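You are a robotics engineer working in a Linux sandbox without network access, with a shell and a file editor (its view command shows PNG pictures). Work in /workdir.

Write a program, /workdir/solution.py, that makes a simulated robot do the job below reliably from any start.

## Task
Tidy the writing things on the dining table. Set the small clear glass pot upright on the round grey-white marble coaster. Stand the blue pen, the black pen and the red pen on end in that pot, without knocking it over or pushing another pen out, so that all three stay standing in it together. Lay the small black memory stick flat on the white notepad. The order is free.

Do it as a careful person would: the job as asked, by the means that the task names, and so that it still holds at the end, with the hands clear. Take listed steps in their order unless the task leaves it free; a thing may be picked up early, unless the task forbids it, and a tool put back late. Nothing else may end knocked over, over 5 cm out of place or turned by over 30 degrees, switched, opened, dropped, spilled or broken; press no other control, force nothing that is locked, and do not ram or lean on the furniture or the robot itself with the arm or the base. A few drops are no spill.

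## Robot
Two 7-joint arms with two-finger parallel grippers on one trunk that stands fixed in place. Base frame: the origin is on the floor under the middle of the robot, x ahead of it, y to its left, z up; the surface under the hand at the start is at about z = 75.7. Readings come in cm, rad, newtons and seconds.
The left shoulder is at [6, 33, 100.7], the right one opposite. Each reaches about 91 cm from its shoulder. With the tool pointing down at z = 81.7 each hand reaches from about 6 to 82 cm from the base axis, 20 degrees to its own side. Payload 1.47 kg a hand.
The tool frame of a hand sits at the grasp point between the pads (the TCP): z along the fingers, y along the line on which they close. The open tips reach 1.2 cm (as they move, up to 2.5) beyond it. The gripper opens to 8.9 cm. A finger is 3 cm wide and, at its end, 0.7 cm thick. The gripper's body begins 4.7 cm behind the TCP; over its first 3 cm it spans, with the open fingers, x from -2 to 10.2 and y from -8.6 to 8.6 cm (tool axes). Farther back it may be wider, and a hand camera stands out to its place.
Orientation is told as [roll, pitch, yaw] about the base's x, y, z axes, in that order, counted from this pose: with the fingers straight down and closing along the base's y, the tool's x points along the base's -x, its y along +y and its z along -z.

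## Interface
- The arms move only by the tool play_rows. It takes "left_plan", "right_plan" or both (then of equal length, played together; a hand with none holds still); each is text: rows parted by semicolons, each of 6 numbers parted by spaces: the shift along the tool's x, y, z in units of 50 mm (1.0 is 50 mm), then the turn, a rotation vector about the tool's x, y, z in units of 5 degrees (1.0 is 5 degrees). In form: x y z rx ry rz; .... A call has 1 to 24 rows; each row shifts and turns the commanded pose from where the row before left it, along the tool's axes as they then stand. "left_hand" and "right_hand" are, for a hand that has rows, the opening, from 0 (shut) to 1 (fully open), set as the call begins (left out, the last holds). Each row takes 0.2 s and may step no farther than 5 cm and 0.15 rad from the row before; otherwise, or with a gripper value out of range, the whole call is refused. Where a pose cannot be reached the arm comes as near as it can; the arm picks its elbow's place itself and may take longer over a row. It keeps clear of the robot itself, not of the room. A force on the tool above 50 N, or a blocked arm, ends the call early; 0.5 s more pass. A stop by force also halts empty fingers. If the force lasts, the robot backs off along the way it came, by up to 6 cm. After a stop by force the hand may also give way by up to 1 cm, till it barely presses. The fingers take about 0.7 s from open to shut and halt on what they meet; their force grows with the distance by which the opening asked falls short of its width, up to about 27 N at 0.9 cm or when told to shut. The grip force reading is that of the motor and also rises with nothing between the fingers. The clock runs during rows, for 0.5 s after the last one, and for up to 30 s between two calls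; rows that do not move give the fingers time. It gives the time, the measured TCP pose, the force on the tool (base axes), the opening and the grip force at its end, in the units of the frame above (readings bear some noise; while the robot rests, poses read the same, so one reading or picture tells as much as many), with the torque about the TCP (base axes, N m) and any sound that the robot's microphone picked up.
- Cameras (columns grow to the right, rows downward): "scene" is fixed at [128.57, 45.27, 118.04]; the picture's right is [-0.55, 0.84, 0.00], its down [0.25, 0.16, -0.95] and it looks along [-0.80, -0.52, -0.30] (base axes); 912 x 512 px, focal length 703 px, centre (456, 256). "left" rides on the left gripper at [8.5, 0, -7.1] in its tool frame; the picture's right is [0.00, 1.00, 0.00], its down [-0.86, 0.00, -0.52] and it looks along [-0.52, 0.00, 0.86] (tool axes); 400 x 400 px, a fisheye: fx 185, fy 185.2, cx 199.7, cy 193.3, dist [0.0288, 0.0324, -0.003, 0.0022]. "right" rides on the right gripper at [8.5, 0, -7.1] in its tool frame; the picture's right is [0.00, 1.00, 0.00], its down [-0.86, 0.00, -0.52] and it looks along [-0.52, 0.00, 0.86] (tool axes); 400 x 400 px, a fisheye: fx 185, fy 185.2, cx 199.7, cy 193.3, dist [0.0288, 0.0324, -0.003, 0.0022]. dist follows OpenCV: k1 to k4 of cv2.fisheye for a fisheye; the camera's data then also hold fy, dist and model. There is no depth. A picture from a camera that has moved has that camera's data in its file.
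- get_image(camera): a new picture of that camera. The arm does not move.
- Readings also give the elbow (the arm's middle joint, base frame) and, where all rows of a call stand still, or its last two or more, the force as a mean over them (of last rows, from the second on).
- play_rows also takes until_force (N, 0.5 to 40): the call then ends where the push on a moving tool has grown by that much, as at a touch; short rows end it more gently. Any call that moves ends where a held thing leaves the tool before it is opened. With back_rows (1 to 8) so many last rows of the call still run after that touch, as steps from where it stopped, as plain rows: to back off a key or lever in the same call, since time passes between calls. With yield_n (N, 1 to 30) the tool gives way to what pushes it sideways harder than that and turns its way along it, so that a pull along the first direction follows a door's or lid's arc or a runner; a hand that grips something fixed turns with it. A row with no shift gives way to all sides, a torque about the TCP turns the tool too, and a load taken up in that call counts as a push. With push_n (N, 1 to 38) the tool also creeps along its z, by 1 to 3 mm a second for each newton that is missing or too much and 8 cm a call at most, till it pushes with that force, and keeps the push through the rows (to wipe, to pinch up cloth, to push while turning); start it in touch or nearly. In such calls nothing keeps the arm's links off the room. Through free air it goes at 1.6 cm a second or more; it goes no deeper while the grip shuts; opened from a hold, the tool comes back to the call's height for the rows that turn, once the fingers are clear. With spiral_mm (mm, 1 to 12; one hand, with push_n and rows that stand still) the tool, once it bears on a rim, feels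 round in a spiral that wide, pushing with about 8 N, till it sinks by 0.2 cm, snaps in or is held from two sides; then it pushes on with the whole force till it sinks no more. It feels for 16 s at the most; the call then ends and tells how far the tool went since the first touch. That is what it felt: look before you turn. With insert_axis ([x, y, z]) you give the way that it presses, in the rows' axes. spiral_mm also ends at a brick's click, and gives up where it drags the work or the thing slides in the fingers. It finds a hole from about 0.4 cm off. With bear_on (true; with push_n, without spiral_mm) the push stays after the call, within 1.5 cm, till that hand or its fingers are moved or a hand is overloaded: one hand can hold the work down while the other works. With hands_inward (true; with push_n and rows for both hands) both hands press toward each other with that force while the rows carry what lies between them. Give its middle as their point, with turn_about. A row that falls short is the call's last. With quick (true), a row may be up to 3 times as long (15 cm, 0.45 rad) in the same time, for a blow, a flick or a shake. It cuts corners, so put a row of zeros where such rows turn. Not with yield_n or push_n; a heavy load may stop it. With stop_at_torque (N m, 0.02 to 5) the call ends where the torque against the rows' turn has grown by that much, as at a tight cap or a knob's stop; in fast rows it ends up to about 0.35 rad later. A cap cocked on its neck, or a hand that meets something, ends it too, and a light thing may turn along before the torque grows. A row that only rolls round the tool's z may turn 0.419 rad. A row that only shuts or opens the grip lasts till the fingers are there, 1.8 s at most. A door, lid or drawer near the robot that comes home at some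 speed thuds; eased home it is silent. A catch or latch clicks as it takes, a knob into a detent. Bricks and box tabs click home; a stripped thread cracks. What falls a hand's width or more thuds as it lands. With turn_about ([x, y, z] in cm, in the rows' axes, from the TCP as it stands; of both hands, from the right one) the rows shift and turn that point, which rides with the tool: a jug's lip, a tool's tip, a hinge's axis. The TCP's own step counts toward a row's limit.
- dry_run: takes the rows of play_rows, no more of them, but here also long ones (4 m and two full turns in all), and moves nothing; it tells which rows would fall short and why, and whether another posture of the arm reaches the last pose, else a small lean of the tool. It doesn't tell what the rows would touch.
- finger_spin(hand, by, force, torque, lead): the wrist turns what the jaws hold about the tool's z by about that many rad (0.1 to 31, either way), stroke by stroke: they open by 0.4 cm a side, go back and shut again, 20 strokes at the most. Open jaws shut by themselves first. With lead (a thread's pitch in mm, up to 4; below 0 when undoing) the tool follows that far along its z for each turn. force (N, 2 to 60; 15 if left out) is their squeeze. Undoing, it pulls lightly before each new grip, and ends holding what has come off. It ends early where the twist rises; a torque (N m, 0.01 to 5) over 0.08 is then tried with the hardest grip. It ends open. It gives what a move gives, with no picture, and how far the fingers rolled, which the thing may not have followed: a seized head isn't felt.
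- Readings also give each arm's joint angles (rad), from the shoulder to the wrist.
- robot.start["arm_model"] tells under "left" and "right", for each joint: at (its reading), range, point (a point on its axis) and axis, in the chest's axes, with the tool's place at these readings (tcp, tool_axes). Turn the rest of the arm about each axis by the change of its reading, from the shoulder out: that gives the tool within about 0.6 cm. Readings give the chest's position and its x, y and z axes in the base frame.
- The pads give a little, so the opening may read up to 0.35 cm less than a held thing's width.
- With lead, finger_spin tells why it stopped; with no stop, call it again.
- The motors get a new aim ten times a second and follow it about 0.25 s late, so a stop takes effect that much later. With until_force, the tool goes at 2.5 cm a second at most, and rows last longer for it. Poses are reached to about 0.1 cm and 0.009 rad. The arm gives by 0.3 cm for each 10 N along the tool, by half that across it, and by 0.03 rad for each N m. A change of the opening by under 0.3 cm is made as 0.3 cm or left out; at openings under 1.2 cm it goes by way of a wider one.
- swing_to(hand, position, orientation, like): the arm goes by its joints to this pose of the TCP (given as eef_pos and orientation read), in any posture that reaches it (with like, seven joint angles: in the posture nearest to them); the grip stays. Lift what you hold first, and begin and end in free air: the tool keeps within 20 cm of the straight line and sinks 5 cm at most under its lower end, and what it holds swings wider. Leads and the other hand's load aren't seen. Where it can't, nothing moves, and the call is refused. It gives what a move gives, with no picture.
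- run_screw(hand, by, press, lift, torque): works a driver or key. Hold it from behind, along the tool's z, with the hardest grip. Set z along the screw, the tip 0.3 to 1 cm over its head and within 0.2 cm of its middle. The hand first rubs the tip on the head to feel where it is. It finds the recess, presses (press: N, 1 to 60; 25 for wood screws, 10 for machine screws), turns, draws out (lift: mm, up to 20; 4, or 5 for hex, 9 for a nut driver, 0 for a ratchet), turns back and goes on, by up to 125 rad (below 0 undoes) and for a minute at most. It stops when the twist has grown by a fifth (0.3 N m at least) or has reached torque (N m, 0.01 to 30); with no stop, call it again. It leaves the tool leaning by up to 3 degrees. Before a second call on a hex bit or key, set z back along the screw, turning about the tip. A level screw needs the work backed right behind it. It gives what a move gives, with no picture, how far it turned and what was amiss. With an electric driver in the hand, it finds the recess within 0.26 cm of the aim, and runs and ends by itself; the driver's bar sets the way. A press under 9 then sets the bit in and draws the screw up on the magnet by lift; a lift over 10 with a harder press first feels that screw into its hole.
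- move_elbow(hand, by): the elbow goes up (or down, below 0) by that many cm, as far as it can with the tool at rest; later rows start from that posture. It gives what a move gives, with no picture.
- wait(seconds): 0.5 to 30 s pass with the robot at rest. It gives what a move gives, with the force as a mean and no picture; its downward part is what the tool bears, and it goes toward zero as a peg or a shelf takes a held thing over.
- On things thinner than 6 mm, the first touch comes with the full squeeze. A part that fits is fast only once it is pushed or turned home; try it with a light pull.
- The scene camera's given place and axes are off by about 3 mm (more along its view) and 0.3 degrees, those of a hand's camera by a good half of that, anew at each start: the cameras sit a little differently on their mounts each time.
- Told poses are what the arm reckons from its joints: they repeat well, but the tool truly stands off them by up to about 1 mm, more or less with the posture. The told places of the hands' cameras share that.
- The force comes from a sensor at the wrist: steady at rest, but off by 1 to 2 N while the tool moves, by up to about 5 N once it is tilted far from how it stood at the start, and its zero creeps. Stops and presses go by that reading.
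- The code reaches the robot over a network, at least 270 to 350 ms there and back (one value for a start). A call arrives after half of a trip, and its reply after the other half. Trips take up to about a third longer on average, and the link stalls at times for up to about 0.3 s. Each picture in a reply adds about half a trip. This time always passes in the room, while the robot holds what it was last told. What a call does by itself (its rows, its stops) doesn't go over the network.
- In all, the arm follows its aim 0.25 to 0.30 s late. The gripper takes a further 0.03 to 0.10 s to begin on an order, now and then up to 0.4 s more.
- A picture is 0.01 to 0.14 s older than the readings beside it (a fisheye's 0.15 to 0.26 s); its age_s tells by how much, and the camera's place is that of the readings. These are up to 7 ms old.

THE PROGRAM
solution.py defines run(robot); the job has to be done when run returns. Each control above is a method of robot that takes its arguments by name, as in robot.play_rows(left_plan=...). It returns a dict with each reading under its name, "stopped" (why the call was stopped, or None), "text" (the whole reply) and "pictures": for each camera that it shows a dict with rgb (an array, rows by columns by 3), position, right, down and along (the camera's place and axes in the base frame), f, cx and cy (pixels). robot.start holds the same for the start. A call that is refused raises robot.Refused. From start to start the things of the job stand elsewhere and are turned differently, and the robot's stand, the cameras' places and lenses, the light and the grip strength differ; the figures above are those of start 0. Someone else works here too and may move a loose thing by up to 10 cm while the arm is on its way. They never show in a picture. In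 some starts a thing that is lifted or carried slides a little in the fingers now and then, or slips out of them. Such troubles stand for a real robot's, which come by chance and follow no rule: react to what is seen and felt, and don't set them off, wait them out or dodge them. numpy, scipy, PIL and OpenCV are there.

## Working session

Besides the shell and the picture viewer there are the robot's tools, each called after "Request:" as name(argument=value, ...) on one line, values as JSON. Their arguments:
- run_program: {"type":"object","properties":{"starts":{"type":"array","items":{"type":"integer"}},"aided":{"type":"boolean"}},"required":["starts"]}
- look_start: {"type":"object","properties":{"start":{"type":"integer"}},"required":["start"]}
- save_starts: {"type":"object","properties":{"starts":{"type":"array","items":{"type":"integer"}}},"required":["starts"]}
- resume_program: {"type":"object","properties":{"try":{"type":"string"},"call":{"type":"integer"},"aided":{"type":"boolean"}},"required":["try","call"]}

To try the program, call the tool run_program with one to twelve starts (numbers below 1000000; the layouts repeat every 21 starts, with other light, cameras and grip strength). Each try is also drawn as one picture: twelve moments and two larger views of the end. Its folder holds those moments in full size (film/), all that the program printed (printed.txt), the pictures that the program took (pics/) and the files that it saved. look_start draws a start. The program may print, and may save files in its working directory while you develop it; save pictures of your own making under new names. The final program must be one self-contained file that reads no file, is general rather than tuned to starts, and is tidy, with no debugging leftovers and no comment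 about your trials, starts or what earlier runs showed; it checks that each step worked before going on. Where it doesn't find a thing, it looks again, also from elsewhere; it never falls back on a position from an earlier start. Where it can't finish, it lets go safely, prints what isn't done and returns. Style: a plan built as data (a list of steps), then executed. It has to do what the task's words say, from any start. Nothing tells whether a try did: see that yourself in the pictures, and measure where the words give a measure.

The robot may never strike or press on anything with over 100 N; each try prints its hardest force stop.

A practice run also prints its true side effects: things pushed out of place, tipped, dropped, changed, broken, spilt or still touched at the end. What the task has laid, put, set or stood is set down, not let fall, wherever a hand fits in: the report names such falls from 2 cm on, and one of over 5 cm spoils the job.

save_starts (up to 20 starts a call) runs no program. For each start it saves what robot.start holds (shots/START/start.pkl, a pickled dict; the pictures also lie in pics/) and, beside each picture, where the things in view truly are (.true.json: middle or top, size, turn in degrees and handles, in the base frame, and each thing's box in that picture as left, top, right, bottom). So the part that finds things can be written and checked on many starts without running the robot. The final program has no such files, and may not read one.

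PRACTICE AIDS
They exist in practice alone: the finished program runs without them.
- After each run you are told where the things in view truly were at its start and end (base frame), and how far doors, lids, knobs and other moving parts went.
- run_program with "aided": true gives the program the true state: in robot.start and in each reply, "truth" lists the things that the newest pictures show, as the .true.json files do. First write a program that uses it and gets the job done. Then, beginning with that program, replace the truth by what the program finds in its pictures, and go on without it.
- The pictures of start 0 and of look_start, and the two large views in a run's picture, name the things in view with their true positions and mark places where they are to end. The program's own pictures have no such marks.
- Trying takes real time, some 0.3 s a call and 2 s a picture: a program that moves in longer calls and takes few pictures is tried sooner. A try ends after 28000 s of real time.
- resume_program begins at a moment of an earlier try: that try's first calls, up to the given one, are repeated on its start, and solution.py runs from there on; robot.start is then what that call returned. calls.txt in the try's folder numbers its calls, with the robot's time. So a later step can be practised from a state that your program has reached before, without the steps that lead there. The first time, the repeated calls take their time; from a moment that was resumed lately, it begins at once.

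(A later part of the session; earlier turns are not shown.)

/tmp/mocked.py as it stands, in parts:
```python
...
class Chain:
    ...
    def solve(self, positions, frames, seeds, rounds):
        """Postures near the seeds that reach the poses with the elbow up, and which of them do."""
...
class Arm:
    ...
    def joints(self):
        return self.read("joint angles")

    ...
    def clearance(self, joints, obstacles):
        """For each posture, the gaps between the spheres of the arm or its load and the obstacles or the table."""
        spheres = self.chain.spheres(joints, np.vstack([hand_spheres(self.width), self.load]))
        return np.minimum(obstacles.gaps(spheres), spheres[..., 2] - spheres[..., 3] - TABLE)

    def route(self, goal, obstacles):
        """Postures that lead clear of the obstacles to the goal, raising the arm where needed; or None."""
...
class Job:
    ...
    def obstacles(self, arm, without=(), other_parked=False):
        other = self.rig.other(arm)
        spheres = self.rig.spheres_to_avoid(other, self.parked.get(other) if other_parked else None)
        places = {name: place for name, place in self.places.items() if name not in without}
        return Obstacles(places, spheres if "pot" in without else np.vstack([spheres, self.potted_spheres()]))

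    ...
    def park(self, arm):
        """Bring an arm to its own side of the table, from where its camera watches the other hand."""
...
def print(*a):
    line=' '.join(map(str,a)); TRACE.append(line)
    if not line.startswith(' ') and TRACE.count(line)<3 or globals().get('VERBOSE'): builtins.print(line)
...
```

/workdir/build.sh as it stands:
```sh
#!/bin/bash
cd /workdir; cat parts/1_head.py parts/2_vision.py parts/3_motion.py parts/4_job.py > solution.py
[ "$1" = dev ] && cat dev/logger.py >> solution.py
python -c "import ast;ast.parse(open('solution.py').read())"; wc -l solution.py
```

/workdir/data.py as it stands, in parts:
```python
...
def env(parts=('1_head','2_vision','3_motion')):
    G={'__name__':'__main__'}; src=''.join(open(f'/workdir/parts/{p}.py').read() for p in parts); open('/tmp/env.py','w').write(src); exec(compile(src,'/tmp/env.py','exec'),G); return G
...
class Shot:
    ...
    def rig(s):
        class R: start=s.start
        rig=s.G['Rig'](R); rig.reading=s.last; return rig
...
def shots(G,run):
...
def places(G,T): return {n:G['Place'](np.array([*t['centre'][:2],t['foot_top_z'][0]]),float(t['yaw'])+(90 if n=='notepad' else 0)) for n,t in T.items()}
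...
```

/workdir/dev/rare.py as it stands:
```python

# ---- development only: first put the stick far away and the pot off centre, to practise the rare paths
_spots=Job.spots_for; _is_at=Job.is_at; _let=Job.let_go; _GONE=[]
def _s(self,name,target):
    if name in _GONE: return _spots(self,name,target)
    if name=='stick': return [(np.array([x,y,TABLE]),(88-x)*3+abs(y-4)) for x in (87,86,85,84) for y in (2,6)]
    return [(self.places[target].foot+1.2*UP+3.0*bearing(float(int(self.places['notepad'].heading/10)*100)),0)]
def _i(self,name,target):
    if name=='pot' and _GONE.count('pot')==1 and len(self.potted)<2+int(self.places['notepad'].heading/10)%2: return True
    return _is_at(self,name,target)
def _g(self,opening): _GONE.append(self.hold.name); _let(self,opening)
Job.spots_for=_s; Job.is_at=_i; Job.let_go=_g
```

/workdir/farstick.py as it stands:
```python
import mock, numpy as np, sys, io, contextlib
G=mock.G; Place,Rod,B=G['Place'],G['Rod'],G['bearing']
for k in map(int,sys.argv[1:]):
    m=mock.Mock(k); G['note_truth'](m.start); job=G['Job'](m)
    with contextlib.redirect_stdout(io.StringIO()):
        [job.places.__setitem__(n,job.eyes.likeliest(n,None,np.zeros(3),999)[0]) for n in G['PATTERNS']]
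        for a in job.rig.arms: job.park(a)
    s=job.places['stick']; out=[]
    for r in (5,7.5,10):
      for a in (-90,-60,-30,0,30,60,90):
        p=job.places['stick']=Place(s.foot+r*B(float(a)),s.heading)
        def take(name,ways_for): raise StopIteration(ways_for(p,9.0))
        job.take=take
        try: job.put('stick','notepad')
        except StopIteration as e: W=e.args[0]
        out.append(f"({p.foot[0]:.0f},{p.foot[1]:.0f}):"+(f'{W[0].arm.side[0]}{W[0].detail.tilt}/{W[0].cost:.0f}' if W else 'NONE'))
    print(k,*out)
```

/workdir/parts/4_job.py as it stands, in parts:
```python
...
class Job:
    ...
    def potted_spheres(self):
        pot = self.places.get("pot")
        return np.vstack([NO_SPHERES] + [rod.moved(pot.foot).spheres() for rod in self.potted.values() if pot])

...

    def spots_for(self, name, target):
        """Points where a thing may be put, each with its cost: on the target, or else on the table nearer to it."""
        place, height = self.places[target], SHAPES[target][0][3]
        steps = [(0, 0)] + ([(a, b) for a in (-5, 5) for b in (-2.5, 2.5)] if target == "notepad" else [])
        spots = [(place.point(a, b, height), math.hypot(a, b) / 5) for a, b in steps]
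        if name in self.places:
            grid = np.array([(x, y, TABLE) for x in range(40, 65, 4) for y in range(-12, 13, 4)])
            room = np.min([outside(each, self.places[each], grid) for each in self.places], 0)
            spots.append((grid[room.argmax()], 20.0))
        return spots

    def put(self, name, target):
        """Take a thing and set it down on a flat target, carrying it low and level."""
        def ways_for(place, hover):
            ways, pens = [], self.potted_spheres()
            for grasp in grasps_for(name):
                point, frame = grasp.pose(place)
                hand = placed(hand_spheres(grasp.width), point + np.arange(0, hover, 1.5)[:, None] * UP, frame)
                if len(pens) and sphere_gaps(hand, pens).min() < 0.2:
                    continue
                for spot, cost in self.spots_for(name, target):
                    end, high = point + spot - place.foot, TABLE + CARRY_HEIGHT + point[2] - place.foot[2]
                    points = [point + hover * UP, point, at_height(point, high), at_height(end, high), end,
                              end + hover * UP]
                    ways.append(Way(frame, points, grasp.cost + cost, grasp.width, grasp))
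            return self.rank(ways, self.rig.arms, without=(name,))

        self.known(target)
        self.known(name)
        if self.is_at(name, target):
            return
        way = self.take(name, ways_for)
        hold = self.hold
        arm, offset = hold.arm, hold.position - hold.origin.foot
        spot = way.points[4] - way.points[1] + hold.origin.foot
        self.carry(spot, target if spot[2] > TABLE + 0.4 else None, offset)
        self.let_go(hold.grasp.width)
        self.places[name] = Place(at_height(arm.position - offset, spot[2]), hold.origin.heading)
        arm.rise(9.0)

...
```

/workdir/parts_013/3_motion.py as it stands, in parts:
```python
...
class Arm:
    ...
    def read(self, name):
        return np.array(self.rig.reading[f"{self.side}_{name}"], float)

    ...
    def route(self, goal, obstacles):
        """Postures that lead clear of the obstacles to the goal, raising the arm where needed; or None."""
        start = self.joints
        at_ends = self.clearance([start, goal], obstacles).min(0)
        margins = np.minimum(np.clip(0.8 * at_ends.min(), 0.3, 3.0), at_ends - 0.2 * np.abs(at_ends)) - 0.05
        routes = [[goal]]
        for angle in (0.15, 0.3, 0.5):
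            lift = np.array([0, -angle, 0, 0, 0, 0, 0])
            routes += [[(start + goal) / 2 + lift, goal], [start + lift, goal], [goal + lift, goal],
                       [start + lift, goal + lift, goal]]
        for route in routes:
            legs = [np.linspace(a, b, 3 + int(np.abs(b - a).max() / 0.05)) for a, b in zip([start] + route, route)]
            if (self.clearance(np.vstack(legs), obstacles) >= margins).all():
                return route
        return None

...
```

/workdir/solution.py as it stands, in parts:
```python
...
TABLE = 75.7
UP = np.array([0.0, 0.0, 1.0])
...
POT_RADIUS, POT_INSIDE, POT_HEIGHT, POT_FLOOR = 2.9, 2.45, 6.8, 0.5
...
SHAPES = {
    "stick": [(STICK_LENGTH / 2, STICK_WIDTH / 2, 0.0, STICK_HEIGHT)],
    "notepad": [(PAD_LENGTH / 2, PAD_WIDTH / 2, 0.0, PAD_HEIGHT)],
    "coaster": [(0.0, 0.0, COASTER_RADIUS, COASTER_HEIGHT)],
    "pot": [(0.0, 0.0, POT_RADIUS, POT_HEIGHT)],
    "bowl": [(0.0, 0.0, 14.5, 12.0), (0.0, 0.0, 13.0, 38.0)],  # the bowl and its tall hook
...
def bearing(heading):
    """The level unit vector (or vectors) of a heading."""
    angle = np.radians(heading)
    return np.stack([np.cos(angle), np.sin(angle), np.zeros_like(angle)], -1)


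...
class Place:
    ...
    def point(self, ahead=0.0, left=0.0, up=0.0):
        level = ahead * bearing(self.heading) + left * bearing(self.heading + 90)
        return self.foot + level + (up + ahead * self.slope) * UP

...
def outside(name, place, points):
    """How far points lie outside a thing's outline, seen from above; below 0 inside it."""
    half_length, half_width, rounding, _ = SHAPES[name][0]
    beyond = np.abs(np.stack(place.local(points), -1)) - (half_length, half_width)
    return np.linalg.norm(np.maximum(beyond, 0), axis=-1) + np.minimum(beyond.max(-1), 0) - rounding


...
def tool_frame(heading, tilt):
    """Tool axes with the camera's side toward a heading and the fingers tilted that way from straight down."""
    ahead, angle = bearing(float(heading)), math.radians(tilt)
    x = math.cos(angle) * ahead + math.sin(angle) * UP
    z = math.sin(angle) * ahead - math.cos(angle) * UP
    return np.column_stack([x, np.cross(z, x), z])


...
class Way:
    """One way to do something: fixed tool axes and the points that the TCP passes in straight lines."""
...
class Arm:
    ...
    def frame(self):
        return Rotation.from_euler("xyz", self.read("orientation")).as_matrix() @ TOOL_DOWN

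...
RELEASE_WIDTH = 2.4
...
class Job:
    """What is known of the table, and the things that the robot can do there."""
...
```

```bash
cd /workdir && grep -n "^[a-zN]" runs/016_start79/trace.txt; grep -v "pic\|~ likeliest \(coaster\|pot\|.* pen\)" runs/016_start79/trace.txt | cut -c1-190 | sed 's/ F\[[^]]*\]//' | tail -32
```

```text
71:no clear way to set the stick down
107:no clear way to set the stick down
252:could not get hold of the stick
266:could not get hold of the stick
281:could not get hold of the stick
402:no clear way to set the stick down
444:no clear way to park the left arm
446:no clear way to park the left arm
447:no clear way to park the left arm
448:no clear way to park the left arm
449:no clear way to park the left arm
450:Not done: the stick is not on the notepad.
451:cpu 82.79782165
      ~ likeliest notepad ([71.97, -33.5, 75.7], 146.9, 0.0) [1.01, 1.01, 1.01, 0.45] 
      ~ likeliest stick ([77.19, -48.74, 75.7], 13.2, 0.0) [0.48, 0.35, 0.34, 0.32] UNSURE
  #269 t560.9 r swing<travel<begin<park<begin [57.51, -34.45, 103.64] w8.9 dq 0.15 q [-0.29, -0.03, -0.03, 2.05, 0.88, 1.11, 1.38]
  #270 t562.5 l swing<travel<begin<look_down_on<known:stick [38.56, 30.95, 120.49] w8.9 dq 0.00 q [-0.35, -0.67, -0.07, 2.14, 0.69, 1.56, 1.0]
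  #271 t566.0 l swing<travel<begin<look_down_on<known:stick [77.46, 8.14, 131.32] w8.9 dq 0.02 q [0.41, 0.59, -0.08, 0.69, -0.14, 0.91, 0.45]
  #272 t567.7 l swing<travel<begin<look_down_on<known:stick [82.51, 5.88, 91.45] w8.9 dq 0.03 q [0.41, 1.09, -0.08, 0.69, -0.14, 0.91, 0.45]
      ~ likeliest stick ([87.08, 5.78, 75.7], 266.4, 0.0) [1.28, 1.11, 0.96, 0.79] 
  #274 t571.5 l swing<travel<begin<take:stick<put:stick [86.94, 5.9, 86.99] w8.9 dq 0.01 q [0.48, 1.16, -0.27, 0.88, -0.09, 0.37, 0.47]
      ~ likeliest stick ([87.0, 5.78, 75.7], 266.8, 0.0) [1.28, 1.28, 1.12, 0.89] 
  #276 t575.9 l slide<feel<take:stick<put:stick [86.84, 5.67, 83.03] w7.3
      ~ likeliest stick ([86.97, 5.78, 75.7], 267.4, 0.0) [1.29, 1.29, 1.16, 0.85] 
  #278 t578.8 l slide<feel<take:stick<put:stick [86.78, 5.78, 80.22] w7.3
      ~ likeliest stick ([87.05, 5.81, 75.7], 268.0, 0.0) [1.38, 1.38, 1.16, 0.95] 
  #280 t581.9 l slide<feel<close_on<take:stick<put:stick [86.92, 5.87, 78.04] w7.3 STOP stopped in row 6 (left hand): the force on the tool changed by as much as was asked; 
  #281 t583.0 l slide<close_on<take:stick<put:stick [86.9, 5.85, 78.33] w7.3
  #282 t585.0 l grip<close_on<take:stick<put:stick [86.91, 5.86, 78.33] w5.47
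  #283 t586.5 l slide<carry<put:stick [86.86, 5.87, 81.33] w5.47
        * ('memory stick', 0) [87.0, 5.9, 79.2] -92.0 0 [78.7, 79.7]  in tool [-1.41 -0.04  1.61]
  #284 t592.4 l slide<carry<put:stick [39.91, 12.04, 81.55] w5.47
        * ('memory stick', 0) [40.1, 12.0, 79.4] -92.0 0 [78.9, 79.9]  in tool [-1.38  0.03  1.66]
  #285 t594.9 l slide<feel<carry<put:stick [39.87, 12.14, 78.32] w5.47 STOP stopped in row 8 (left hand): the force on the tool changed by as much as was asked; the command
        * ('memory stick', 0) [40.1, 12.1, 76.2] -92.0 0 [75.7, 76.7]  in tool [-1.33  0.03  1.66]
  #286 t596.2 l grip<let_go<_g<put:stick [39.87, 12.13, 78.32] w7.33
  #287 t598.0 l slide<rise<put:stick [39.85, 12.13, 87.29] w7.33
no clear way to park the left arm
  #288 t599.5 l slide<rise<recover [39.85, 12.07, 89.76] w7.33
no clear way to park the left arm
no clear way to park the left arm
no clear way to park the left arm
no clear way to park the left arm
Not done: the stick is not on the notepad.
cpu 82.79782165
```

```bash
cd /workdir && (sed -n 60,72p runs/016_start79/trace.txt; echo; sed -n 238,252p runs/016_start79/trace.txt) | grep -v pic | cut -c1-190 | sed 's/ F\[[^]]*\]//'
cat > dbg.py <<'EOF'
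import data, numpy as np, pickle
G=data.env(('1_head','2_vision','3_motion','4_job')); run='/workdir/runs/016_start79'; S=data.shots(G,run); s=S[-1]
class R: start=s.start
job=G['Job'](R); job.rig.reading=dict(s.last); P=data.places(G,s.T); print(list(P))
job.places.update({k:P[k] for k in ('notepad','coaster','pot')}); job.places['bowl']=G['Place'](np.array([66.7,51.5,75.7])); job.places['stick']=G['Place'](np.array([40.1,12.1,75.7]),-92.)
arm=job.rig.arms[0]; F=arm.frame; q=arm.joints[None]; p=arm.position
for t in (np.array([86.9,5.9,81.5]),np.array([39.9,12.1,81.5]),np.array([39.85,12.07,89.76])):
    for x in np.linspace(p,t,20): q,ok=arm.chain.solve(x[None],F[None],q,6)
    p=t; print(q.round(2),ok)
job.rig.reading['left_joint angles']=q[0]; job.rig.reading['left_eef_pos']=p
O=job.obstacles(arm); print(arm.clearance(q,O).round(1), arm.chain.low,arm.chain.high)
def begin(ways,*a,**k):
    print(len(ways))
    for w in ways[:10]:
        c=arm.clearance(np.linspace(q[0],w.joints,12),O); print(w.joints.round(2),c.min(1).round(1),arm.route(w.joints,O) is not None)
    raise SystemExit
job.begin=begin; job.park(arm)
EOF
OMP_NUM_THREADS=1 python dbg.py; tail -3 runs/016_start79/calls.txt | cut -c1-400
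```

```text
  #42 t109.2 l slide<feel<take:stick<put:stick [86.59, 6.16, 82.81] w7.3
      ~ likeliest stick ([86.95, 6.04, 75.7], 268.0, 0.0) [1.33, 1.33, 1.2, 0.88] 
  #44 t112.2 l slide<feel<take:stick<put:stick [86.59, 5.97, 80.11] w7.3
      ~ likeliest stick ([86.97, 6.04, 75.7], 266.8, 0.0) [1.34, 1.34, 1.21, 0.93] 
  #46 t115.3 l slide<feel<close_on<take:stick<put:stick [86.64, 6.1, 77.98] w7.3 STOP stopped in row 6 (left hand): the force on the tool changed by as much as was asked; th
  #47 t116.4 l slide<close_on<take:stick<put:stick [86.68, 5.99, 78.23] w7.3
  #48 t118.2 l grip<close_on<take:stick<put:stick [86.69, 6.0, 78.23] w5.47
  #49 t119.8 l slide<carry<put:stick [86.64, 6.01, 81.27] w5.47
        * ('memory stick', 0) [87.0, 6.0, 79.2] -93.0 0 [78.7, 79.7]  in tool [-1.49 -0.02  1.48]
no clear way to set the stick down
  #50 t120.9 l slide<put_back<recover [86.62, 5.99, 81.23] w5.47

      ~ likeliest pot ([62.85, -7.7, 76.9], 0.0, 0.0) [0.7, 0.7, 0.16, 0.15] 
      ~ find_potted blue pen ([60.57, -7.74, 77.4], [0.55, -0.02, 0.84], True) [2.61] 
      ~ find_potted red pen ([61.29, -6.04, 77.4], [0.43, -0.08, 0.9], True) [4.44] 
  #159 t330.6 r swing<travel<begin<look_down_on<inspect:stick [66.08, -36.73, 90.01] w2.4 dq 0.01 q [-0.09, 0.38, -0.01, 1.79, 0.17, 0.81, -0.73]
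      ~ likeliest notepad ([72.0, -33.29, 75.7], 146.8, 0.0) [1.04, 1.03, 1.03, 0.42] 
      ~ likeliest stick ([78.29, -48.55, 75.7], 166.4, 0.0) [0.67, 0.61, 0.4, 0.37] UNSURE
  #161 t336.2 r swing<travel<begin<park<begin [57.52, -34.47, 103.61] w2.4 dq 0.14 q [-0.29, -0.03, -0.03, 2.05, 0.88, 1.11, 1.38]
  #162 t337.7 r grip<park<begin<look_down_on<known:stick [57.51, -34.45, 103.68] w8.9
  #163 t340.2 l swing<travel<begin<look_down_on<known:stick [38.67, 30.87, 120.42] w8.9 dq 0.00 q [-0.35, -0.67, -0.07, 2.14, 0.69, 1.56, 1.0]
  #164 t342.9 l swing<travel<begin<look_down_on<known:stick [77.54, 8.0, 131.31] w8.9 dq 0.00 q [0.41, 0.59, -0.08, 0.69, -0.14, 0.91, 0.45]
  #165 t344.6 l swing<travel<begin<look_down_on<known:stick [82.6, 5.92, 91.57] w8.9 dq 0.02 q [0.41, 1.09, -0.08, 0.69, -0.14, 0.91, 0.45]
      ~ likeliest stick ([87.05, 5.97, 75.7], 268.0, 0.0) [1.23, 0.99, 0.97, 0.79] 
could not get hold of the stick
['pot', 'coaster', 'stick', 'notepad', 'comb', 'balm', 'blue pen', 'black pen', 'red pen']
[[ 0.48  1.28 -0.31  0.83 -0.08  0.32  0.53]] [ True]
[[ 2.21  0.57 -1.22  2.92  0.4  -0.42  0.71]] [ True]
[[ 2.84  0.65 -1.88  2.92  0.53 -0.05  0.47]] [ True]
[[11.  11.  11.5 11.5 12.1 12.1 12.6 12.6 11.8 11.8 12.7 12.7 13.6 13.6
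  13.  13.  13.8 13.8 14.6 14.6 14.1 14.1 16.2 16.2 15.8 18.6 15.8 18.6
  15.8 18.6 15.2 18.5 17.6 16.  15.  22.2 23.   7.1  4.8  5.1  7.8 11.2
  13.8]] [-3.05433 -2.02458 -3.05433 -0.05236 -3.05433 -1.65806 -3.05433] [3.05433 2.05949 3.05433 3.15905 3.05433 3.10669 3.05433]
6
[-0.39 -0.17 -0.04  2.14  0.69  1.56  0.99] [ 4.8  5.4  1.2 -1.4 -2.8 -2.7 -0.7  3.   4.8  2.2  2.7  5.3] False
[-0.33 -0.28 -0.05  2.3   0.86  1.15  1.34] [ 4.8  5.6  1.7 -0.9 -2.4 -2.3 -0.6  2.9  7.3  5.4  4.4  2.1] False
[-0.43 -0.41 -0.09  2.36  0.63  1.63  0.96] [ 4.8  4.3  0.3 -2.8 -4.  -3.1 -0.3  4.1  7.7  7.2  9.3 12.9] False
[-0.36 -0.54 -0.11  2.51  0.78  1.23  1.34] [ 4.8  4.5  0.6 -2.5 -3.7 -3.1 -0.5  3.7  9.  10.4  9.4  9. ] False
[-0.32 -0.62 -0.05  2.63  0.84  0.78  1.74] [ 4.8  4.9  0.8 -2.3 -3.4 -2.8 -0.3  3.7  8.8  8.6  6.7  6.8] False
[-0.21 -0.53 -0.08  2.56  0.47  0.79  2.05] [ 4.8  5.2  1.3 -1.8 -3.  -2.5 -0.5  2.9  7.4  8.8  6.3  6.4] False
283 596.2 s play_rows
284 598.0 s play_rows
285 599.5 s play_rows
```

```bash
cd /workdir && python - <<'EOF'
p='parts/4_job.py'; s=open(p).read()
a=s.index('    def spots_for('); b=s.index('    def put(self')
s=s[:a]+'''    def spots_for(self, target):
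        """Points where a thing may be put, each with its cost: on the target, or else where both arms can reach."""
        place, height = self.places[target], SHAPES[target][0][3]
        offsets = [(0, 0)] + ([(a, b) for a in (-5, 5) for b in (-2.5, 2.5)] if target == "notepad" else [])
        spots = [(place.point(a, b, height), math.hypot(a, b) / 5) for a, b in offsets]
        for x in (48, 56, 64, 72):
            row = np.array([(x, y, TABLE) for y in range(-12, 13, 2)])
            room = np.min([outside(name, self.places[name], row) for name in self.places], 0)
            if room.max() > 5.0:
                spots.append((row[room.argmax()], 20.0))
        return spots

'''+s[b:]
s=s.replace('''            ways, pens = [], self.potted_spheres()
''','''            ways, pens, spots = [], self.potted_spheres(), self.spots_for(target)
''').replace('for spot, cost in self.spots_for(name, target):','for spot, cost in spots:')
open(p,'w').write(s)
p='parts/3_motion.py'; s=open(p).read()
s=s.replace('''        routes = [[goal]]
        for angle in (0.15, 0.3, 0.5):
            lift = np.array([0, -angle, 0, 0, 0, 0, 0])
            routes += [[(start + goal) / 2 + lift, goal], [start + lift, goal], [goal + lift, goal],
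                       [start + lift, goal + lift, goal]]
        for route in routes:''','''        routes, detours = [[goal]], []
        for angle in (0.15, 0.3, 0.5):
            lift = np.array([0, -angle, 0, 0, 0, 0, 0])
            middle = (start + goal) / 2 + lift
            routes += [[middle, goal], [start + lift, goal], [goal + lift, goal], [start + lift, goal + lift, goal]]
            detours += [[middle + side * angle * joint, goal] for joint in np.eye(7)[[0, 2, 3]] for side in (-1, 1)]
        for route in routes + detours:''')
open(p,'w').write(s)
p='dev/rare.py'; s=open(p).read()
s=s.replace("def _s(self,name,target):\n","def _s(self,target):\n    name='stick' if target=='notepad' else 'pot'\n").replace('_spots(self,name,target)','_spots(self,target)')
open(p,'w').write(s)
EOF
OMP_NUM_THREADS=1 python dbg.py | tail -6 | cut -c1-60,100-140; (OMP_NUM_THREADS=1 python farstick.py 0 > /tmp/a.txt 2>&1 &  OMP_NUM_THREADS=1 python farstick.py 4 > /tmp/b.txt 2>&1; wait); cat /tmp/a.txt /tmp/b.txt; ./build.sh dev; cat dev/rare.py >> solution.py
```

```text
[-0.39 -0.17 -0.04  2.14  0.69  1.56  0.99] [ 4.8  5.4  1.2   5.3] True
[-0.33 -0.28 -0.05  2.3   0.86  1.15  1.34] [ 4.8  5.6  1.7   2.1] True
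[-0.43 -0.41 -0.09  2.36  0.63  1.63  0.96] [ 4.8  4.3  0.3  12.9] False
[-0.36 -0.54 -0.11  2.51  0.78  1.23  1.34] [ 4.8  4.5  0.6   9. ] False
[-0.32 -0.62 -0.05  2.63  0.84  0.78  1.74] [ 4.8  4.9  0.8   6.8] False
[-0.21 -0.53 -0.08  2.56  0.47  0.79  2.05] [ 4.8  5.2  1.3   6.4] True
0 (81,-4):r25/3 (84,-4):r35/4 (86,-2):r55/5 (86,0):r55/5 (86,3):l45/22 (84,5):r55/5 (81,6):r55/5 (81,-7):r25/2 (85,-6):r35/4 (88,-3):r55/5 (89,0):NONE (88,4):l55/22 (85,7):l35/21 (81,8):r55/5 (81,-10):r25/2 (86,-8):r35/4 (90,-4):NONE (91,0):NONE (90,5):NONE (86,9):l35/21 (81,10):l25/21
4 (78,-4):r45/2 (81,-3):r35/3 (83,-1):r35/3 (84,2):r55/4 (83,4):r55/4 (81,6):r55/4 (78,6):r35/3 (78,-6):r45/2 (82,-5):r35/3 (85,-2):r55/4 (86,2):l45/22 (85,5):l35/22 (82,8):l25/21 (78,9):r55/4 (78,-8):r15/2 (84,-7):r55/3 (87,-3):r55/4 (88,2):NONE (87,6):l45/22 (84,10):l25/21 (78,12):r55/4
1466 solution.py
```

Request:
run_program(starts=[79,88], aided=true)

```text
start 79: the program ran to its end; ended at 414 s after 203 calls; force stops 0; side effects: none; picture: runs/017_start79/film.png
truly, at the start (base frame, cm): yoghurt pot middle [58.1, 25.3, 79.1], turned 55.0 degrees; marble coaster middle [60.7, -5.6, 76.3], turned -16.0 degrees; pen middle [51.8, -21.7, 76.2], turned 69.0 degrees; pen middle [39.7, 10.8, 76.2], turned -44.0 degrees; pen middle [38.1, -14.7, 76.2], turned 136.0 degrees; memory stick middle [74.1, -3.5, 76.2], turned -92.0 degrees; notepad middle [72.0, -33.4, 76.1], turned 57.0 degrees
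truly, at the end (base frame, cm): yoghurt pot middle [60.5, -5.8, 80.3], turned 56.0 degrees; marble coaster middle [60.7, -5.6, 76.3], turned -16.0 degrees; pen middle [61.5, -6.1, 82.6], turned -180.0 degrees; pen middle [61.2, -7.3, 83.0], turned -178.0 degrees; pen middle [61.5, -5.0, 82.7], turned 179.0 degrees; memory stick middle [72.3, -33.4, 77.0], turned -93.0 degrees; notepad middle [72.0, -33.4, 76.1], turned 57.0 degrees; fruit bowl middle [66.7, 51.5, 94.0], turned -57.0 degrees; lip balm middle [89.2, -26.4, 77.2], turned -92.0 degrees
All done.
cpu 61.924340742

start 88: the program ran to its end; ended at 405 s after 200 calls; force stops 0; side effects: none; picture: runs/017_start88/film.png
truly, at the start (base frame, cm): yoghurt pot middle [70.4, 29.4, 79.1], turned -10.0 degrees; marble coaster middle [64.1, 0.6, 76.3], turned 21.0 degrees; pen middle [49.6, -32.0, 76.2], turned -170.0 degrees; pen middle [41.1, 20.0, 76.2], turned -66.0 degrees; pen middle [43.5, -5.3, 76.2], turned -134.0 degrees; memory stick middle [78.5, 1.5, 76.2], turned -96.0 degrees; notepad middle [71.8, -30.3, 76.1], turned 127.0 degrees
truly, at the end (base frame, cm): yoghurt pot middle [64.0, 0.7, 80.3], turned -11.0 degrees; marble coaster middle [64.1, 0.6, 76.3], turned 21.0 degrees; pen middle [65.1, -0.5, 83.2], turned -1.0 degrees; pen middle [64.9, 1.9, 82.9], turned 173.0 degrees; pen middle [65.0, 0.7, 82.5], turned 178.0 degrees; memory stick middle [72.0, -30.2, 77.0], turned -97.0 degrees; notepad middle [71.8, -30.3, 76.1], turned 127.0 degrees; fruit bowl middle [75.1, 56.9, 94.0], turned -61.0 degrees
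All done.
cpu 57.303423102
```

```bash
cd /workdir && ls runs | head -20 | tr '\n' ' '; for d in runs/00[1-8]*; do echo "== $d"; grep -h "potted\|pen left\|pen right" $d/printed.txt $d/trace.txt 2>/dev/null | cut -c1-150 | head -5; done | head -70
```

```text
003_start0 004_start0 005_start0 006_start0 007_start0 007_start1 007_start2 007_start3 008_start0 009_start10 009_start11 009_start12 009_start13 009_start14 009_start18 009_start4 009_start5 009_start6 009_start7 009_start8 == runs/003_start0
== runs/004_start0
== runs/005_start0
== runs/006_start0
== runs/007_start0
== runs/007_start1
blue pen right (-60, np.float64(1.0054887957797098))
blue pen right (-60, np.float64(1.0054887957797074))
   potted blue pen end [-0.73  1.37 -0.48] lean 24 heading -54 66 [77.1, 88.1]
== runs/007_start2
blue pen left (0, np.float64(1.0054887957797056))
blue pen left (0, np.float64(1.0054887957797056))
   potted blue pen end [-1.73  0.15 -0.39] lean 26 heading 1 64 [77.1, 88.1]
black pen right (0, np.float64(0.5674344582779651))
black pen right (0, np.float64(0.5674344582779651))
== runs/007_start3
red pen right (0, np.float64(0.9579497716010998))
red pen right (0, np.float64(0.9579497716010998))
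   potted red pen end [-2.18 -0.41 -0.19] lean 32 heading 2 58 [77.1, 88.0]
== runs/008_start0
```

```bash
cd /workdir && OMP_NUM_THREADS=1 python ins.py 015 016 017 | grep " 2 " | cut -c1-150; grep -H "yoghurt pot', 0) \[[^]]*\] [^ ]* [1-9]" runs/01[567]*/trace.txt | cut -c1-140
```

```text
015s71 2 red U plan 0.0 10.0 0.29 0.0 | rim r1.82 z3 r2.03 y-1.8 d1.35@z1.8 y-0.6  d2.69@z2.1 y+0.7   shove [-0.3 -0.5]
015s72 2 blu   plan 0.0 10.0 -0.51 -0.0 | rim r1.62 z3 r1.99 y-1.6 d1.37@z0.6 y-0.3  d3.01@z4.0 y+1.1   
015s73 2 red   plan 15.0 10.0 -1.05 -0.0 | rim r1.31 z3 r1.33 y+1.2 d1.21@z3.7 y+0.6  d2.61@z6.3 y-0.5U  
015s74 2 blu U plan 0.0 10.0 0.15 -0.0 | rim r1.72 z3 r1.74 y+1.7 d1.41@z3.1 y+0.4  d2.82@z5.0 y-0.9   
015s75 2 blu   plan 15.0 10.0 -0.83 -0.0 | rim r1.57 z3 r1.65 y-1.6 d1.24@z2.6 y-0.1  d2.52@z3.1 y+1.1   
015s77 2 blu   plan 15.0 10.0 -0.52 -0.0 | rim r1.63 z3 r1.76 y-1.7 d1.40@z2.6 y-0.1  d2.56@z3.2 y+1.0   
015s78 2 blu U plan 0.0 10.0 -1.17 0.0 | rim r1.45 z3 r1.42 y-1.4 d1.40@z3.2 y+0.0  d2.60@z3.1 y+1.2   
016s79 2 bla   plan 0.0 10.0 -0.79 0.0 | rim r1.77 z3 r2.17 y-1.7 d1.60@z0.6 y-0.2  d3.28@z2.6 y+1.2   
016s80 2 bla U plan 0.0 10.0 -0.35 0.0 | rim r1.52 z3 r1.52 y-1.5 d1.14@z4.0 y-0.5  d2.39@z4.5 y+0.7   
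016s81 2 bla   plan -15.0 10.0 -0.51 -0.0 | rim r1.60 z3 r1.80 y-1.3 d1.49@z3.7 y-0.9  d2.70@z4.4 y+0.3   
016s82 2 red   plan 0.0 10.0 -0.58 0.0 | rim r1.40 z3 r1.56 y-1.4 d1.17@z3.2 y-0.5  d2.50@z3.9 y+0.8   
016s83 2 bla   plan 0.0 10.0 -0.32 -0.0 | rim r1.50 z3 r1.64 y+1.5 d1.39@z3.4 y+0.4  d2.55@z3.6 y-0.7   
016s84 2 blu   plan 0.0 10.0 -0.53 0.0 | rim r1.45 z3 r1.41 y-1.4 d1.23@z3.7 y-0.2  d2.51@z3.4 y+1.1   
017s79 2 bla   plan 0.0 10.0 -0.21 0.0 | rim r1.80 z3 r1.96 y-1.8 d1.41@z1.6 y-0.5  d2.68@z2.1 y+0.7   
017s88 2 blu U plan 0.0 10.0 -0.4 -0.0 | rim r1.76 z3 r1.70 y-1.7 d1.50@z3.2 y-0.2  d2.86@z5.7 y+1.1  STOP tip 6.4 
```

```bash
cd /workdir && cat > dev/fan.py <<'EOF'

# ---- development only: set the pens nearly upright against the rim, in a fan
def _w(self,leans):
    rod, floor = self.hold.rod, self.places["pot"].point(up=POT_FLOOR); k=len(self.potted)
    tilt_in_hand = math.degrees(math.atan2(-rod.axis[2], -rod.axis[0])); ways=[]
    for heading,angle in leans:
        if angle!=10 or abs(heading)>45: continue
        out=bearing(float((0,105,-105)[k])); frame=Rotation.from_rotvec(np.radians(8)*np.cross(UP,out)).as_matrix()@tool_frame(heading+180,tilt_in_hand-90)
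        axis=frame@rod.axis; tcp=floor+0.7*out-frame@rod.end
        ways.append(Way(frame,[tcp+a*axis for a in (13.,7.8,0.)],abs(heading)/60,RELEASE_WIDTH,(heading,angle)))
    return ways
Job.ways_into_pot=_w
EOF
./build.sh dev; cat dev/fan.py >> solution.py
```

```text
1466 solution.py
```

Request:
run_program(starts=[56,57,65], aided=true)

```text
start 56: the program ran to its end; ended at 274 s after 128 calls; force stops 0; side effects: none; picture: runs/018_start56/film.png
truly, at the start (base frame, cm): yoghurt pot middle [60.4, 25.5, 79.1], turned -126.0 degrees; marble coaster middle [46.3, 15.8, 76.3], turned -174.0 degrees; pen middle [64.3, -26.6, 76.2], turned 37.0 degrees; pen middle [42.3, 33.5, 76.2], turned 21.0 degrees; pen middle [33.3, 7.3, 76.2], turned 45.0 degrees; memory stick middle [74.3, 7.3, 76.2], turned -92.0 degrees; notepad middle [72.7, -13.5, 76.1], turned -92.0 degrees
truly, at the end (base frame, cm): yoghurt pot middle [46.4, 15.9, 80.3], turned -127.0 degrees; marble coaster middle [46.3, 15.8, 76.3], turned -174.0 degrees; pen middle [46.0, 14.3, 83.3], turned 82.0 degrees; pen middle [45.9, 17.5, 83.3], turned -70.0 degrees; pen middle [48.2, 15.8, 83.3], turned 170.0 degrees; memory stick middle [72.8, -13.5, 77.0], turned -94.0 degrees; notepad middle [72.7, -13.4, 76.1], turned -92.0 degrees; fruit bowl middle [66.5, 62.3, 94.0], turned -57.0 degrees; comb middle [81.1, 31.4, 76.0], turned -20.0 degrees
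All done.
cpu 54.498941814

start 57: the program ran to its end; ended at 281 s after 126 calls; force stops 0; side effects: none; picture: runs/018_start57/film.png
truly, at the start (base frame, cm): yoghurt pot middle [37.6, 32.8, 79.1], turned -107.0 degrees; marble coaster middle [61.2, 5.0, 76.3], turned 169.0 degrees; pen middle [52.2, -29.4, 76.2], turned 112.0 degrees; pen middle [39.8, 24.5, 76.2], turned -159.0 degrees; pen middle [29.3, 14.1, 76.2], turned -86.0 degrees; memory stick middle [73.5, 7.3, 76.2], turned -92.0 degrees; notepad middle [74.3, -16.9, 76.1], turned 86.0 degrees
truly, at the end (base frame, cm): yoghurt pot middle [61.2, 4.9, 80.3], turned -107.0 degrees; marble coaster middle [61.2, 5.0, 76.3], turned 169.0 degrees; pen middle [60.8, 3.2, 83.2], turned 87.0 degrees; pen middle [62.1, 5.3, 82.6], turned -177.0 degrees; pen middle [60.9, 6.8, 83.3], turned -72.0 degrees; memory stick middle [74.2, -16.8, 77.0], turned -92.0 degrees; notepad middle [74.4, -16.9, 76.1], turned 86.0 degrees; comb middle [80.2, 31.3, 76.0], turned -20.0 degrees; fruit bowl middle [65.6, 62.2, 94.0], turned -57.0 degrees
All done.
cpu 52.225186365

start 65: the program ran to its end; ended at 288 s after 136 calls; force stops 0; side effects: none; picture: runs/018_start65/film.png
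truly, at the start (base frame, cm): yoghurt pot middle [33.3, 27.2, 79.1], turned -3.0 degrees; marble coaster middle [56.7, 8.2, 76.3], turned -74.0 degrees; pen middle [44.3, -6.7, 76.2], turned -74.0 degrees; pen middle [39.6, 21.8, 76.2], turned -177.0 degrees; pen middle [32.3, -2.3, 76.2], turned 152.0 degrees; memory stick middle [69.8, 9.1, 76.2], turned -88.0 degrees; notepad middle [62.4, -24.0, 76.1], turned -125.0 degrees
truly, at the end (base frame, cm): yoghurt pot middle [56.7, 8.2, 80.3], turned -3.0 degrees; marble coaster middle [56.7, 8.2, 76.3], turned -74.0 degrees; pen middle [57.7, 8.3, 82.5], turned 179.0 degrees; pen middle [57.0, 10.0, 83.2], turned -132.0 degrees; pen middle [56.4, 6.4, 83.2], turned 80.0 degrees; memory stick middle [62.4, -23.9, 77.0], turned -90.0 degrees; notepad middle [62.4, -24.0, 76.1], turned -125.0 degrees; fruit bowl middle [58.7, 63.5, 94.0], turned -53.0 degrees; comb middle [75.1, 33.5, 76.0], turned -16.0 degrees; lip balm middle [86.4, -12.8, 77.2], turned -88.0 degrees
All done.
cpu 57.602145553
```

```bash
cd /workdir && for s in 56 57 65; do echo == $s; awk '/^   [a-z]+ pen (left|right)/{f=1} /take:/{f=0} f||/\* \(.pen.*\[77\.[0-9], 8/' runs/018_start$s/trace.txt | grep -v "pic\|~ like\|swing" | cut -c1-150 | sed 's/STOP.*/STOP/'; done | grep -v "find_potted" | head -120
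```

```text
== 56
   red pen left [15.   10.    0.51  0.  ]
  #74 t158.9 l slide<feel<lower<_l<insert [46.55, 15.28, 89.62] w1.09 F[0.4, 0.1, 0.2]
        * ('pen', 2) [48.2, 16.0, 84.8] 171.0 85 [78.8, 90.9]  in tool [4.19 0.08 2.98]
  #75 t161.8 l slide<feel<lower<_l<insert [46.44, 15.18, 88.07] w1.09 F[0.3, 0.1, 1.5] STOP
        * ('pen', 2) [48.1, 15.9, 83.3] 171.0 85 [77.3, 89.3]  in tool [4.14 0.08 2.98]
  #76 t163.1 l grip<let_go<stand:red [46.44, 15.19, 88.07] w2.39 F[0.4, 0.0, 0.6]
  #77 t165.7 l slide<stand:red [43.62, 14.52, 98.31] w2.39 F[0.4, -0.2, 0.4]
   black pen left [30.   10.    0.76  0.  ]
  #95 t202.6 l slide<feel<lower<_l<insert [44.05, 16.98, 88.69] w1.09 F[0.6, 0.1, 0.5]
        * ('pen', 1) [46.0, 17.5, 84.7] -73.0 88 [78.7, 90.7]  in tool [ 3.96 -0.01  2.08]
  #96 t205.3 l slide<feel<lower<_l<insert [44.1, 16.86, 87.29] w1.09 F[0.5, -0.1, 1.0] STOP
        * ('pen', 1) [46.0, 17.4, 83.3] -73.0 88 [77.3, 89.3]  in tool [3.95 0.04 2.05]
  #97 t206.6 l grip<let_go<stand:black [44.1, 16.87, 87.29] w2.39 F[0.4, -0.1, 0.9]
  #98 t209.2 l slide<stand:black [41.54, 15.28, 96.91] w2.39 F[0.5, 0.1, 0.6]
   blue pen right [ 0.   10.    0.02 -0.  ]
  #119 t252.3 r slide<feel<lower<_l<insert [43.6, 13.51, 89.28] w1.09 F[0.9, 0.7, 0.6]
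        * ('pen', 0) [46.0, 14.1, 84.9] 79.0 92 [78.9, 91.0]  in tool [ 4.01 -0.01  3.03]
  #120 t255.3 r slide<feel<lower<_l<insert [43.58, 13.87, 87.62] w1.09 F[1.1, 0.7, 0.9] STOP
        * ('pen', 0) [45.9, 14.4, 83.3] 78.0 92 [77.3, 89.3]  in tool [ 3.96 -0.06  2.94]
  #121 t256.5 r grip<let_go<stand:blue [43.58, 13.86, 87.61] w2.39 F[0.9, 0.6, 0.3]
  #122 t259.2 r slide<stand:blue [40.61, 13.72, 97.56] w2.39 F[0.6, 0.8, 0.0]
  #128 t274.0 r grip<park [46.55, -34.37, 103.71] w8.89 F[0.0, 0.3, -0.2]
All done.
cpu 54.498941814
== 57
   black pen left [ 0.   10.    0.05 -0.  ]
  #70 t153.0 l slide<feel<lower<_l<insert [61.36, 4.84, 90.03] w1.08 F[-0.4, 0.2, -0.3]
        * ('pen', 1) [62.7, 4.8, 85.1] -180.0 79 [79.1, 91.1]  in tool [ 4.13 -0.03  3.  ]
  #71 t156.3 l slide<feel<lower<_l<insert [61.16, 4.98, 88.13] w1.08 F[-0.2, 0.1, 0.3] STOP
        * ('pen', 1) [62.5, 5.0, 83.3] -180.0 79 [77.3, 89.3]  in tool [4.04 0.03 2.96]
  #72 t157.5 l grip<let_go<stand:black [61.16, 4.98, 88.12] w2.39 F[-0.5, 0.2, -0.3]
        * ('pen', 1) [62.8, 5.0, 83.1] -178.0 73 [77.2, 89.0]  in tool [4.11 0.03 3.31]
  #73 t160.2 l slide<stand:black [58.38, 5.01, 98.73] w2.39 F[-0.4, 0.1, -0.3]
   red pen right [ 0.   10.    0.02  0.  ]
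  #96 t215.8 r slide<feel<lower<_l<insert [58.39, 7.22, 89.06] w1.08 F[0.2, -0.1, 0.0]
        * ('pen', 2) [60.7, 6.6, 84.7] -78.0 92 [78.7, 90.7]  in tool [ 4.02 -0.01  2.93]
  #97 t218.5 r slide<feel<lower<_l<insert [58.6, 7.01, 87.66] w1.08 F[0.5, 0.3, 0.9] STOP
        * ('pen', 1) [62.2, 4.9, 82.5] -174.0 57 [77.2, 87.9]  in tool [ 4.81 -1.37  4.36]
        * ('pen', 2) [60.9, 6.4, 83.3] -78.0 92 [77.3, 89.3]  in tool [ 4.02 -0.    2.92]
  #98 t219.8 r grip<let_go<stand:red [58.6, 7.0, 87.66] w2.39 F[0.4, 0.0, 0.5]
        * ('pen', 2) [60.9, 6.7, 83.2] -80.0 92 [77.2, 89.3]  in tool [4.08 0.32 2.93]
  #99 t222.5 r slide<stand:red [55.63, 7.05, 97.62] w2.39 F[0.5, 0.0, -0.1]
   blue pen right [ 0.   10.    0.03  0.  ]
  #117 t260.5 r slide<feel<lower<_l<insert [58.28, 2.78, 89.31] w1.08 F[0.4, 0.1, 0.1]
        * ('pen', 0) [60.6, 3.4, 84.9] 79.0 92 [78.9, 90.9]  in tool [4.05 0.   2.97]
  #118 t263.7 r slide<feel<lower<_l<insert [58.38, 2.95, 87.71] w1.08 F[0.3, 0.0, 0.4] STOP
        * ('pen', 0) [60.7, 3.6, 83.3] 79.0 92 [77.3, 89.3]  in tool [4.06 0.03 2.97]
        * ('pen', 1) [62.1, 5.3, 82.6] -177.0 58 [77.2, 88.0]  in tool [4.76 1.61 4.5 ]
  #119 t264.9 r grip<let_go<stand:blue [58.38, 2.94, 87.7] w2.39 F[0.2, -0.2, 0.3]
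        * ('pen', 0) [60.8, 3.2, 83.2] 86.0 90 [77.3, 89.2]  in tool [ 4.08 -0.37  3.07]
  #120 t267.6 r slide<stand:blue [55.44, 2.85, 97.69] w2.39 F[0.4, 0.0, 0.2]
  #126 t281.3 r grip<park [57.52, -34.43, 103.73] w8.88 F[0.0, -0.1, 0.0]
All done.
cpu 52.225186365
== 65
   blue pen left [ 0.   10.    0.05  0.  ]
  #67 t145.3 l slide<feel<lower<_l<insert [57.27, 8.16, 92.37] w1.07 F[0.1, -0.6, 0.3] STOP
        * ('pen', 0) [59.1, 8.2, 87.7] 177.0 85 [81.7, 93.8]  in tool [4.03 0.03 2.99]
  #68 t146.5 l slide<feel<lower<_l<insert [57.29, 8.19, 92.37] w1.07 F[0.1, -0.2, 0.3] STOP
  #69 t147.6 l slide<lower<_l<insert<stand:blue [57.1, 8.18, 92.75] w1.07 F[0.3, -0.1, -0.7]
        * ('pen', 0) [58.9, 8.2, 88.1] 179.0 84 [82.1, 94.1]  in tool [4.   0.01 2.98]
  #70 t150.8 l slide<feel<lower<_l<insert [56.63, 8.1, 89.29] w1.07 F[0.2, 0.0, -0.5]
        * ('pen', 0) [58.4, 8.2, 84.7] 176.0 84 [78.6, 90.7]  in tool [3.94 0.07 2.95]
  #71 t153.5 l slide<feel<lower<_l<insert [56.52, 8.26, 87.95] w1.07 F[0.6, -0.2, 0.1] STOP
        * ('pen', 0) [58.2, 8.3, 83.3] 176.0 84 [77.3, 89.3]  in tool [4.02 0.02 2.88]
  #72 t154.8 l grip<let_go<stand:blue [56.52, 8.26, 87.94] w2.39 F[0.3, 0.1, -0.4]
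        * ('pen', 0) [57.7, 8.4, 82.5] 178.0 58 [77.1, 87.9]  in tool [4.91 0.11 2.62]
  #73 t157.4 l slide<stand:blue [53.64, 8.36, 98.27] w2.39 F[0.2, 0.0, -0.4]
   black pen right [ 0.   10.    0.03 -0.  ]
  #106 t222.7 r slide<feel<lower<_l<insert [53.91, 10.37, 89.27] w1.07 F[1.1, -0.4, -0.7]
        * ('pen', 1) [56.1, 9.8, 84.9] -87.0 90 [78.9, 90.9]  in tool [3.98 0.03 2.89]
  #107 t225.6 r slide<feel<lower<_l<insert [54.0, 10.3, 87.67] w1.07 F[0.6, -0.2, 0.4] STOP
        * ('pen', 0) [57.7, 8.1, 82.5] -179.0 57 [77.2, 87.8]  in tool [ 4.73 -1.49  4.55]
        * ('pen', 1) [56.2, 9.7, 83.3] -87.0 90 [77.3, 89.3]  in tool [ 3.99 -0.01  2.9 ]
  #108 t226.8 r grip<let_go<stand:black [54.0, 10.29, 87.66] w2.39 F[0.6, -0.5, -0.1]
        * ('pen', 1) [57.1, 9.9, 83.2] -130.0 82 [77.2, 89.3]  in tool [3.9  0.21 3.8 ]
  #109 t229.4 r slide<stand:black [50.98, 10.32, 97.63] w2.39 F[0.7, -0.2, -0.1]
   red pen right [ 0.   10.    0.03 -0.  ]
  #127 t266.9 r slide<feel<lower<_l<insert [53.97, 5.88, 89.16] w1.07 F[0.3, -0.3, -0.4]
        * ('pen', 2) [56.3, 6.5, 84.7] 78.0 92 [78.7, 90.8]  in tool [4.12 0.02 2.95]
  #128 t269.7 r slide<feel<lower<_l<insert [54.09, 6.1, 87.71] w1.07 F[0.4, -0.7, 0.1] STOP
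        * ('pen', 2) [56.4, 6.7, 83.3] 78.0 92 [77.3, 89.3]  in tool [4.07 0.   2.92]
  #129 t271.1 r grip<let_go<stand:red [54.09, 6.1, 87.7] w2.39 F[0.3, -0.5, -0.2]
        * ('pen', 2) [56.4, 6.4, 83.2] 80.0 92 [77.2, 89.3]  in tool [ 4.12 -0.31  2.93]
  #130 t273.8 r slide<stand:red [51.07, 6.01, 97.66] w2.39 F[0.2, -0.4, -0.7]
  #136 t287.8 r grip<park [57.55, -34.44, 103.72] w8.88 F[-0.1, -0.5, -0.2]
All done.
cpu 57.602145553
```

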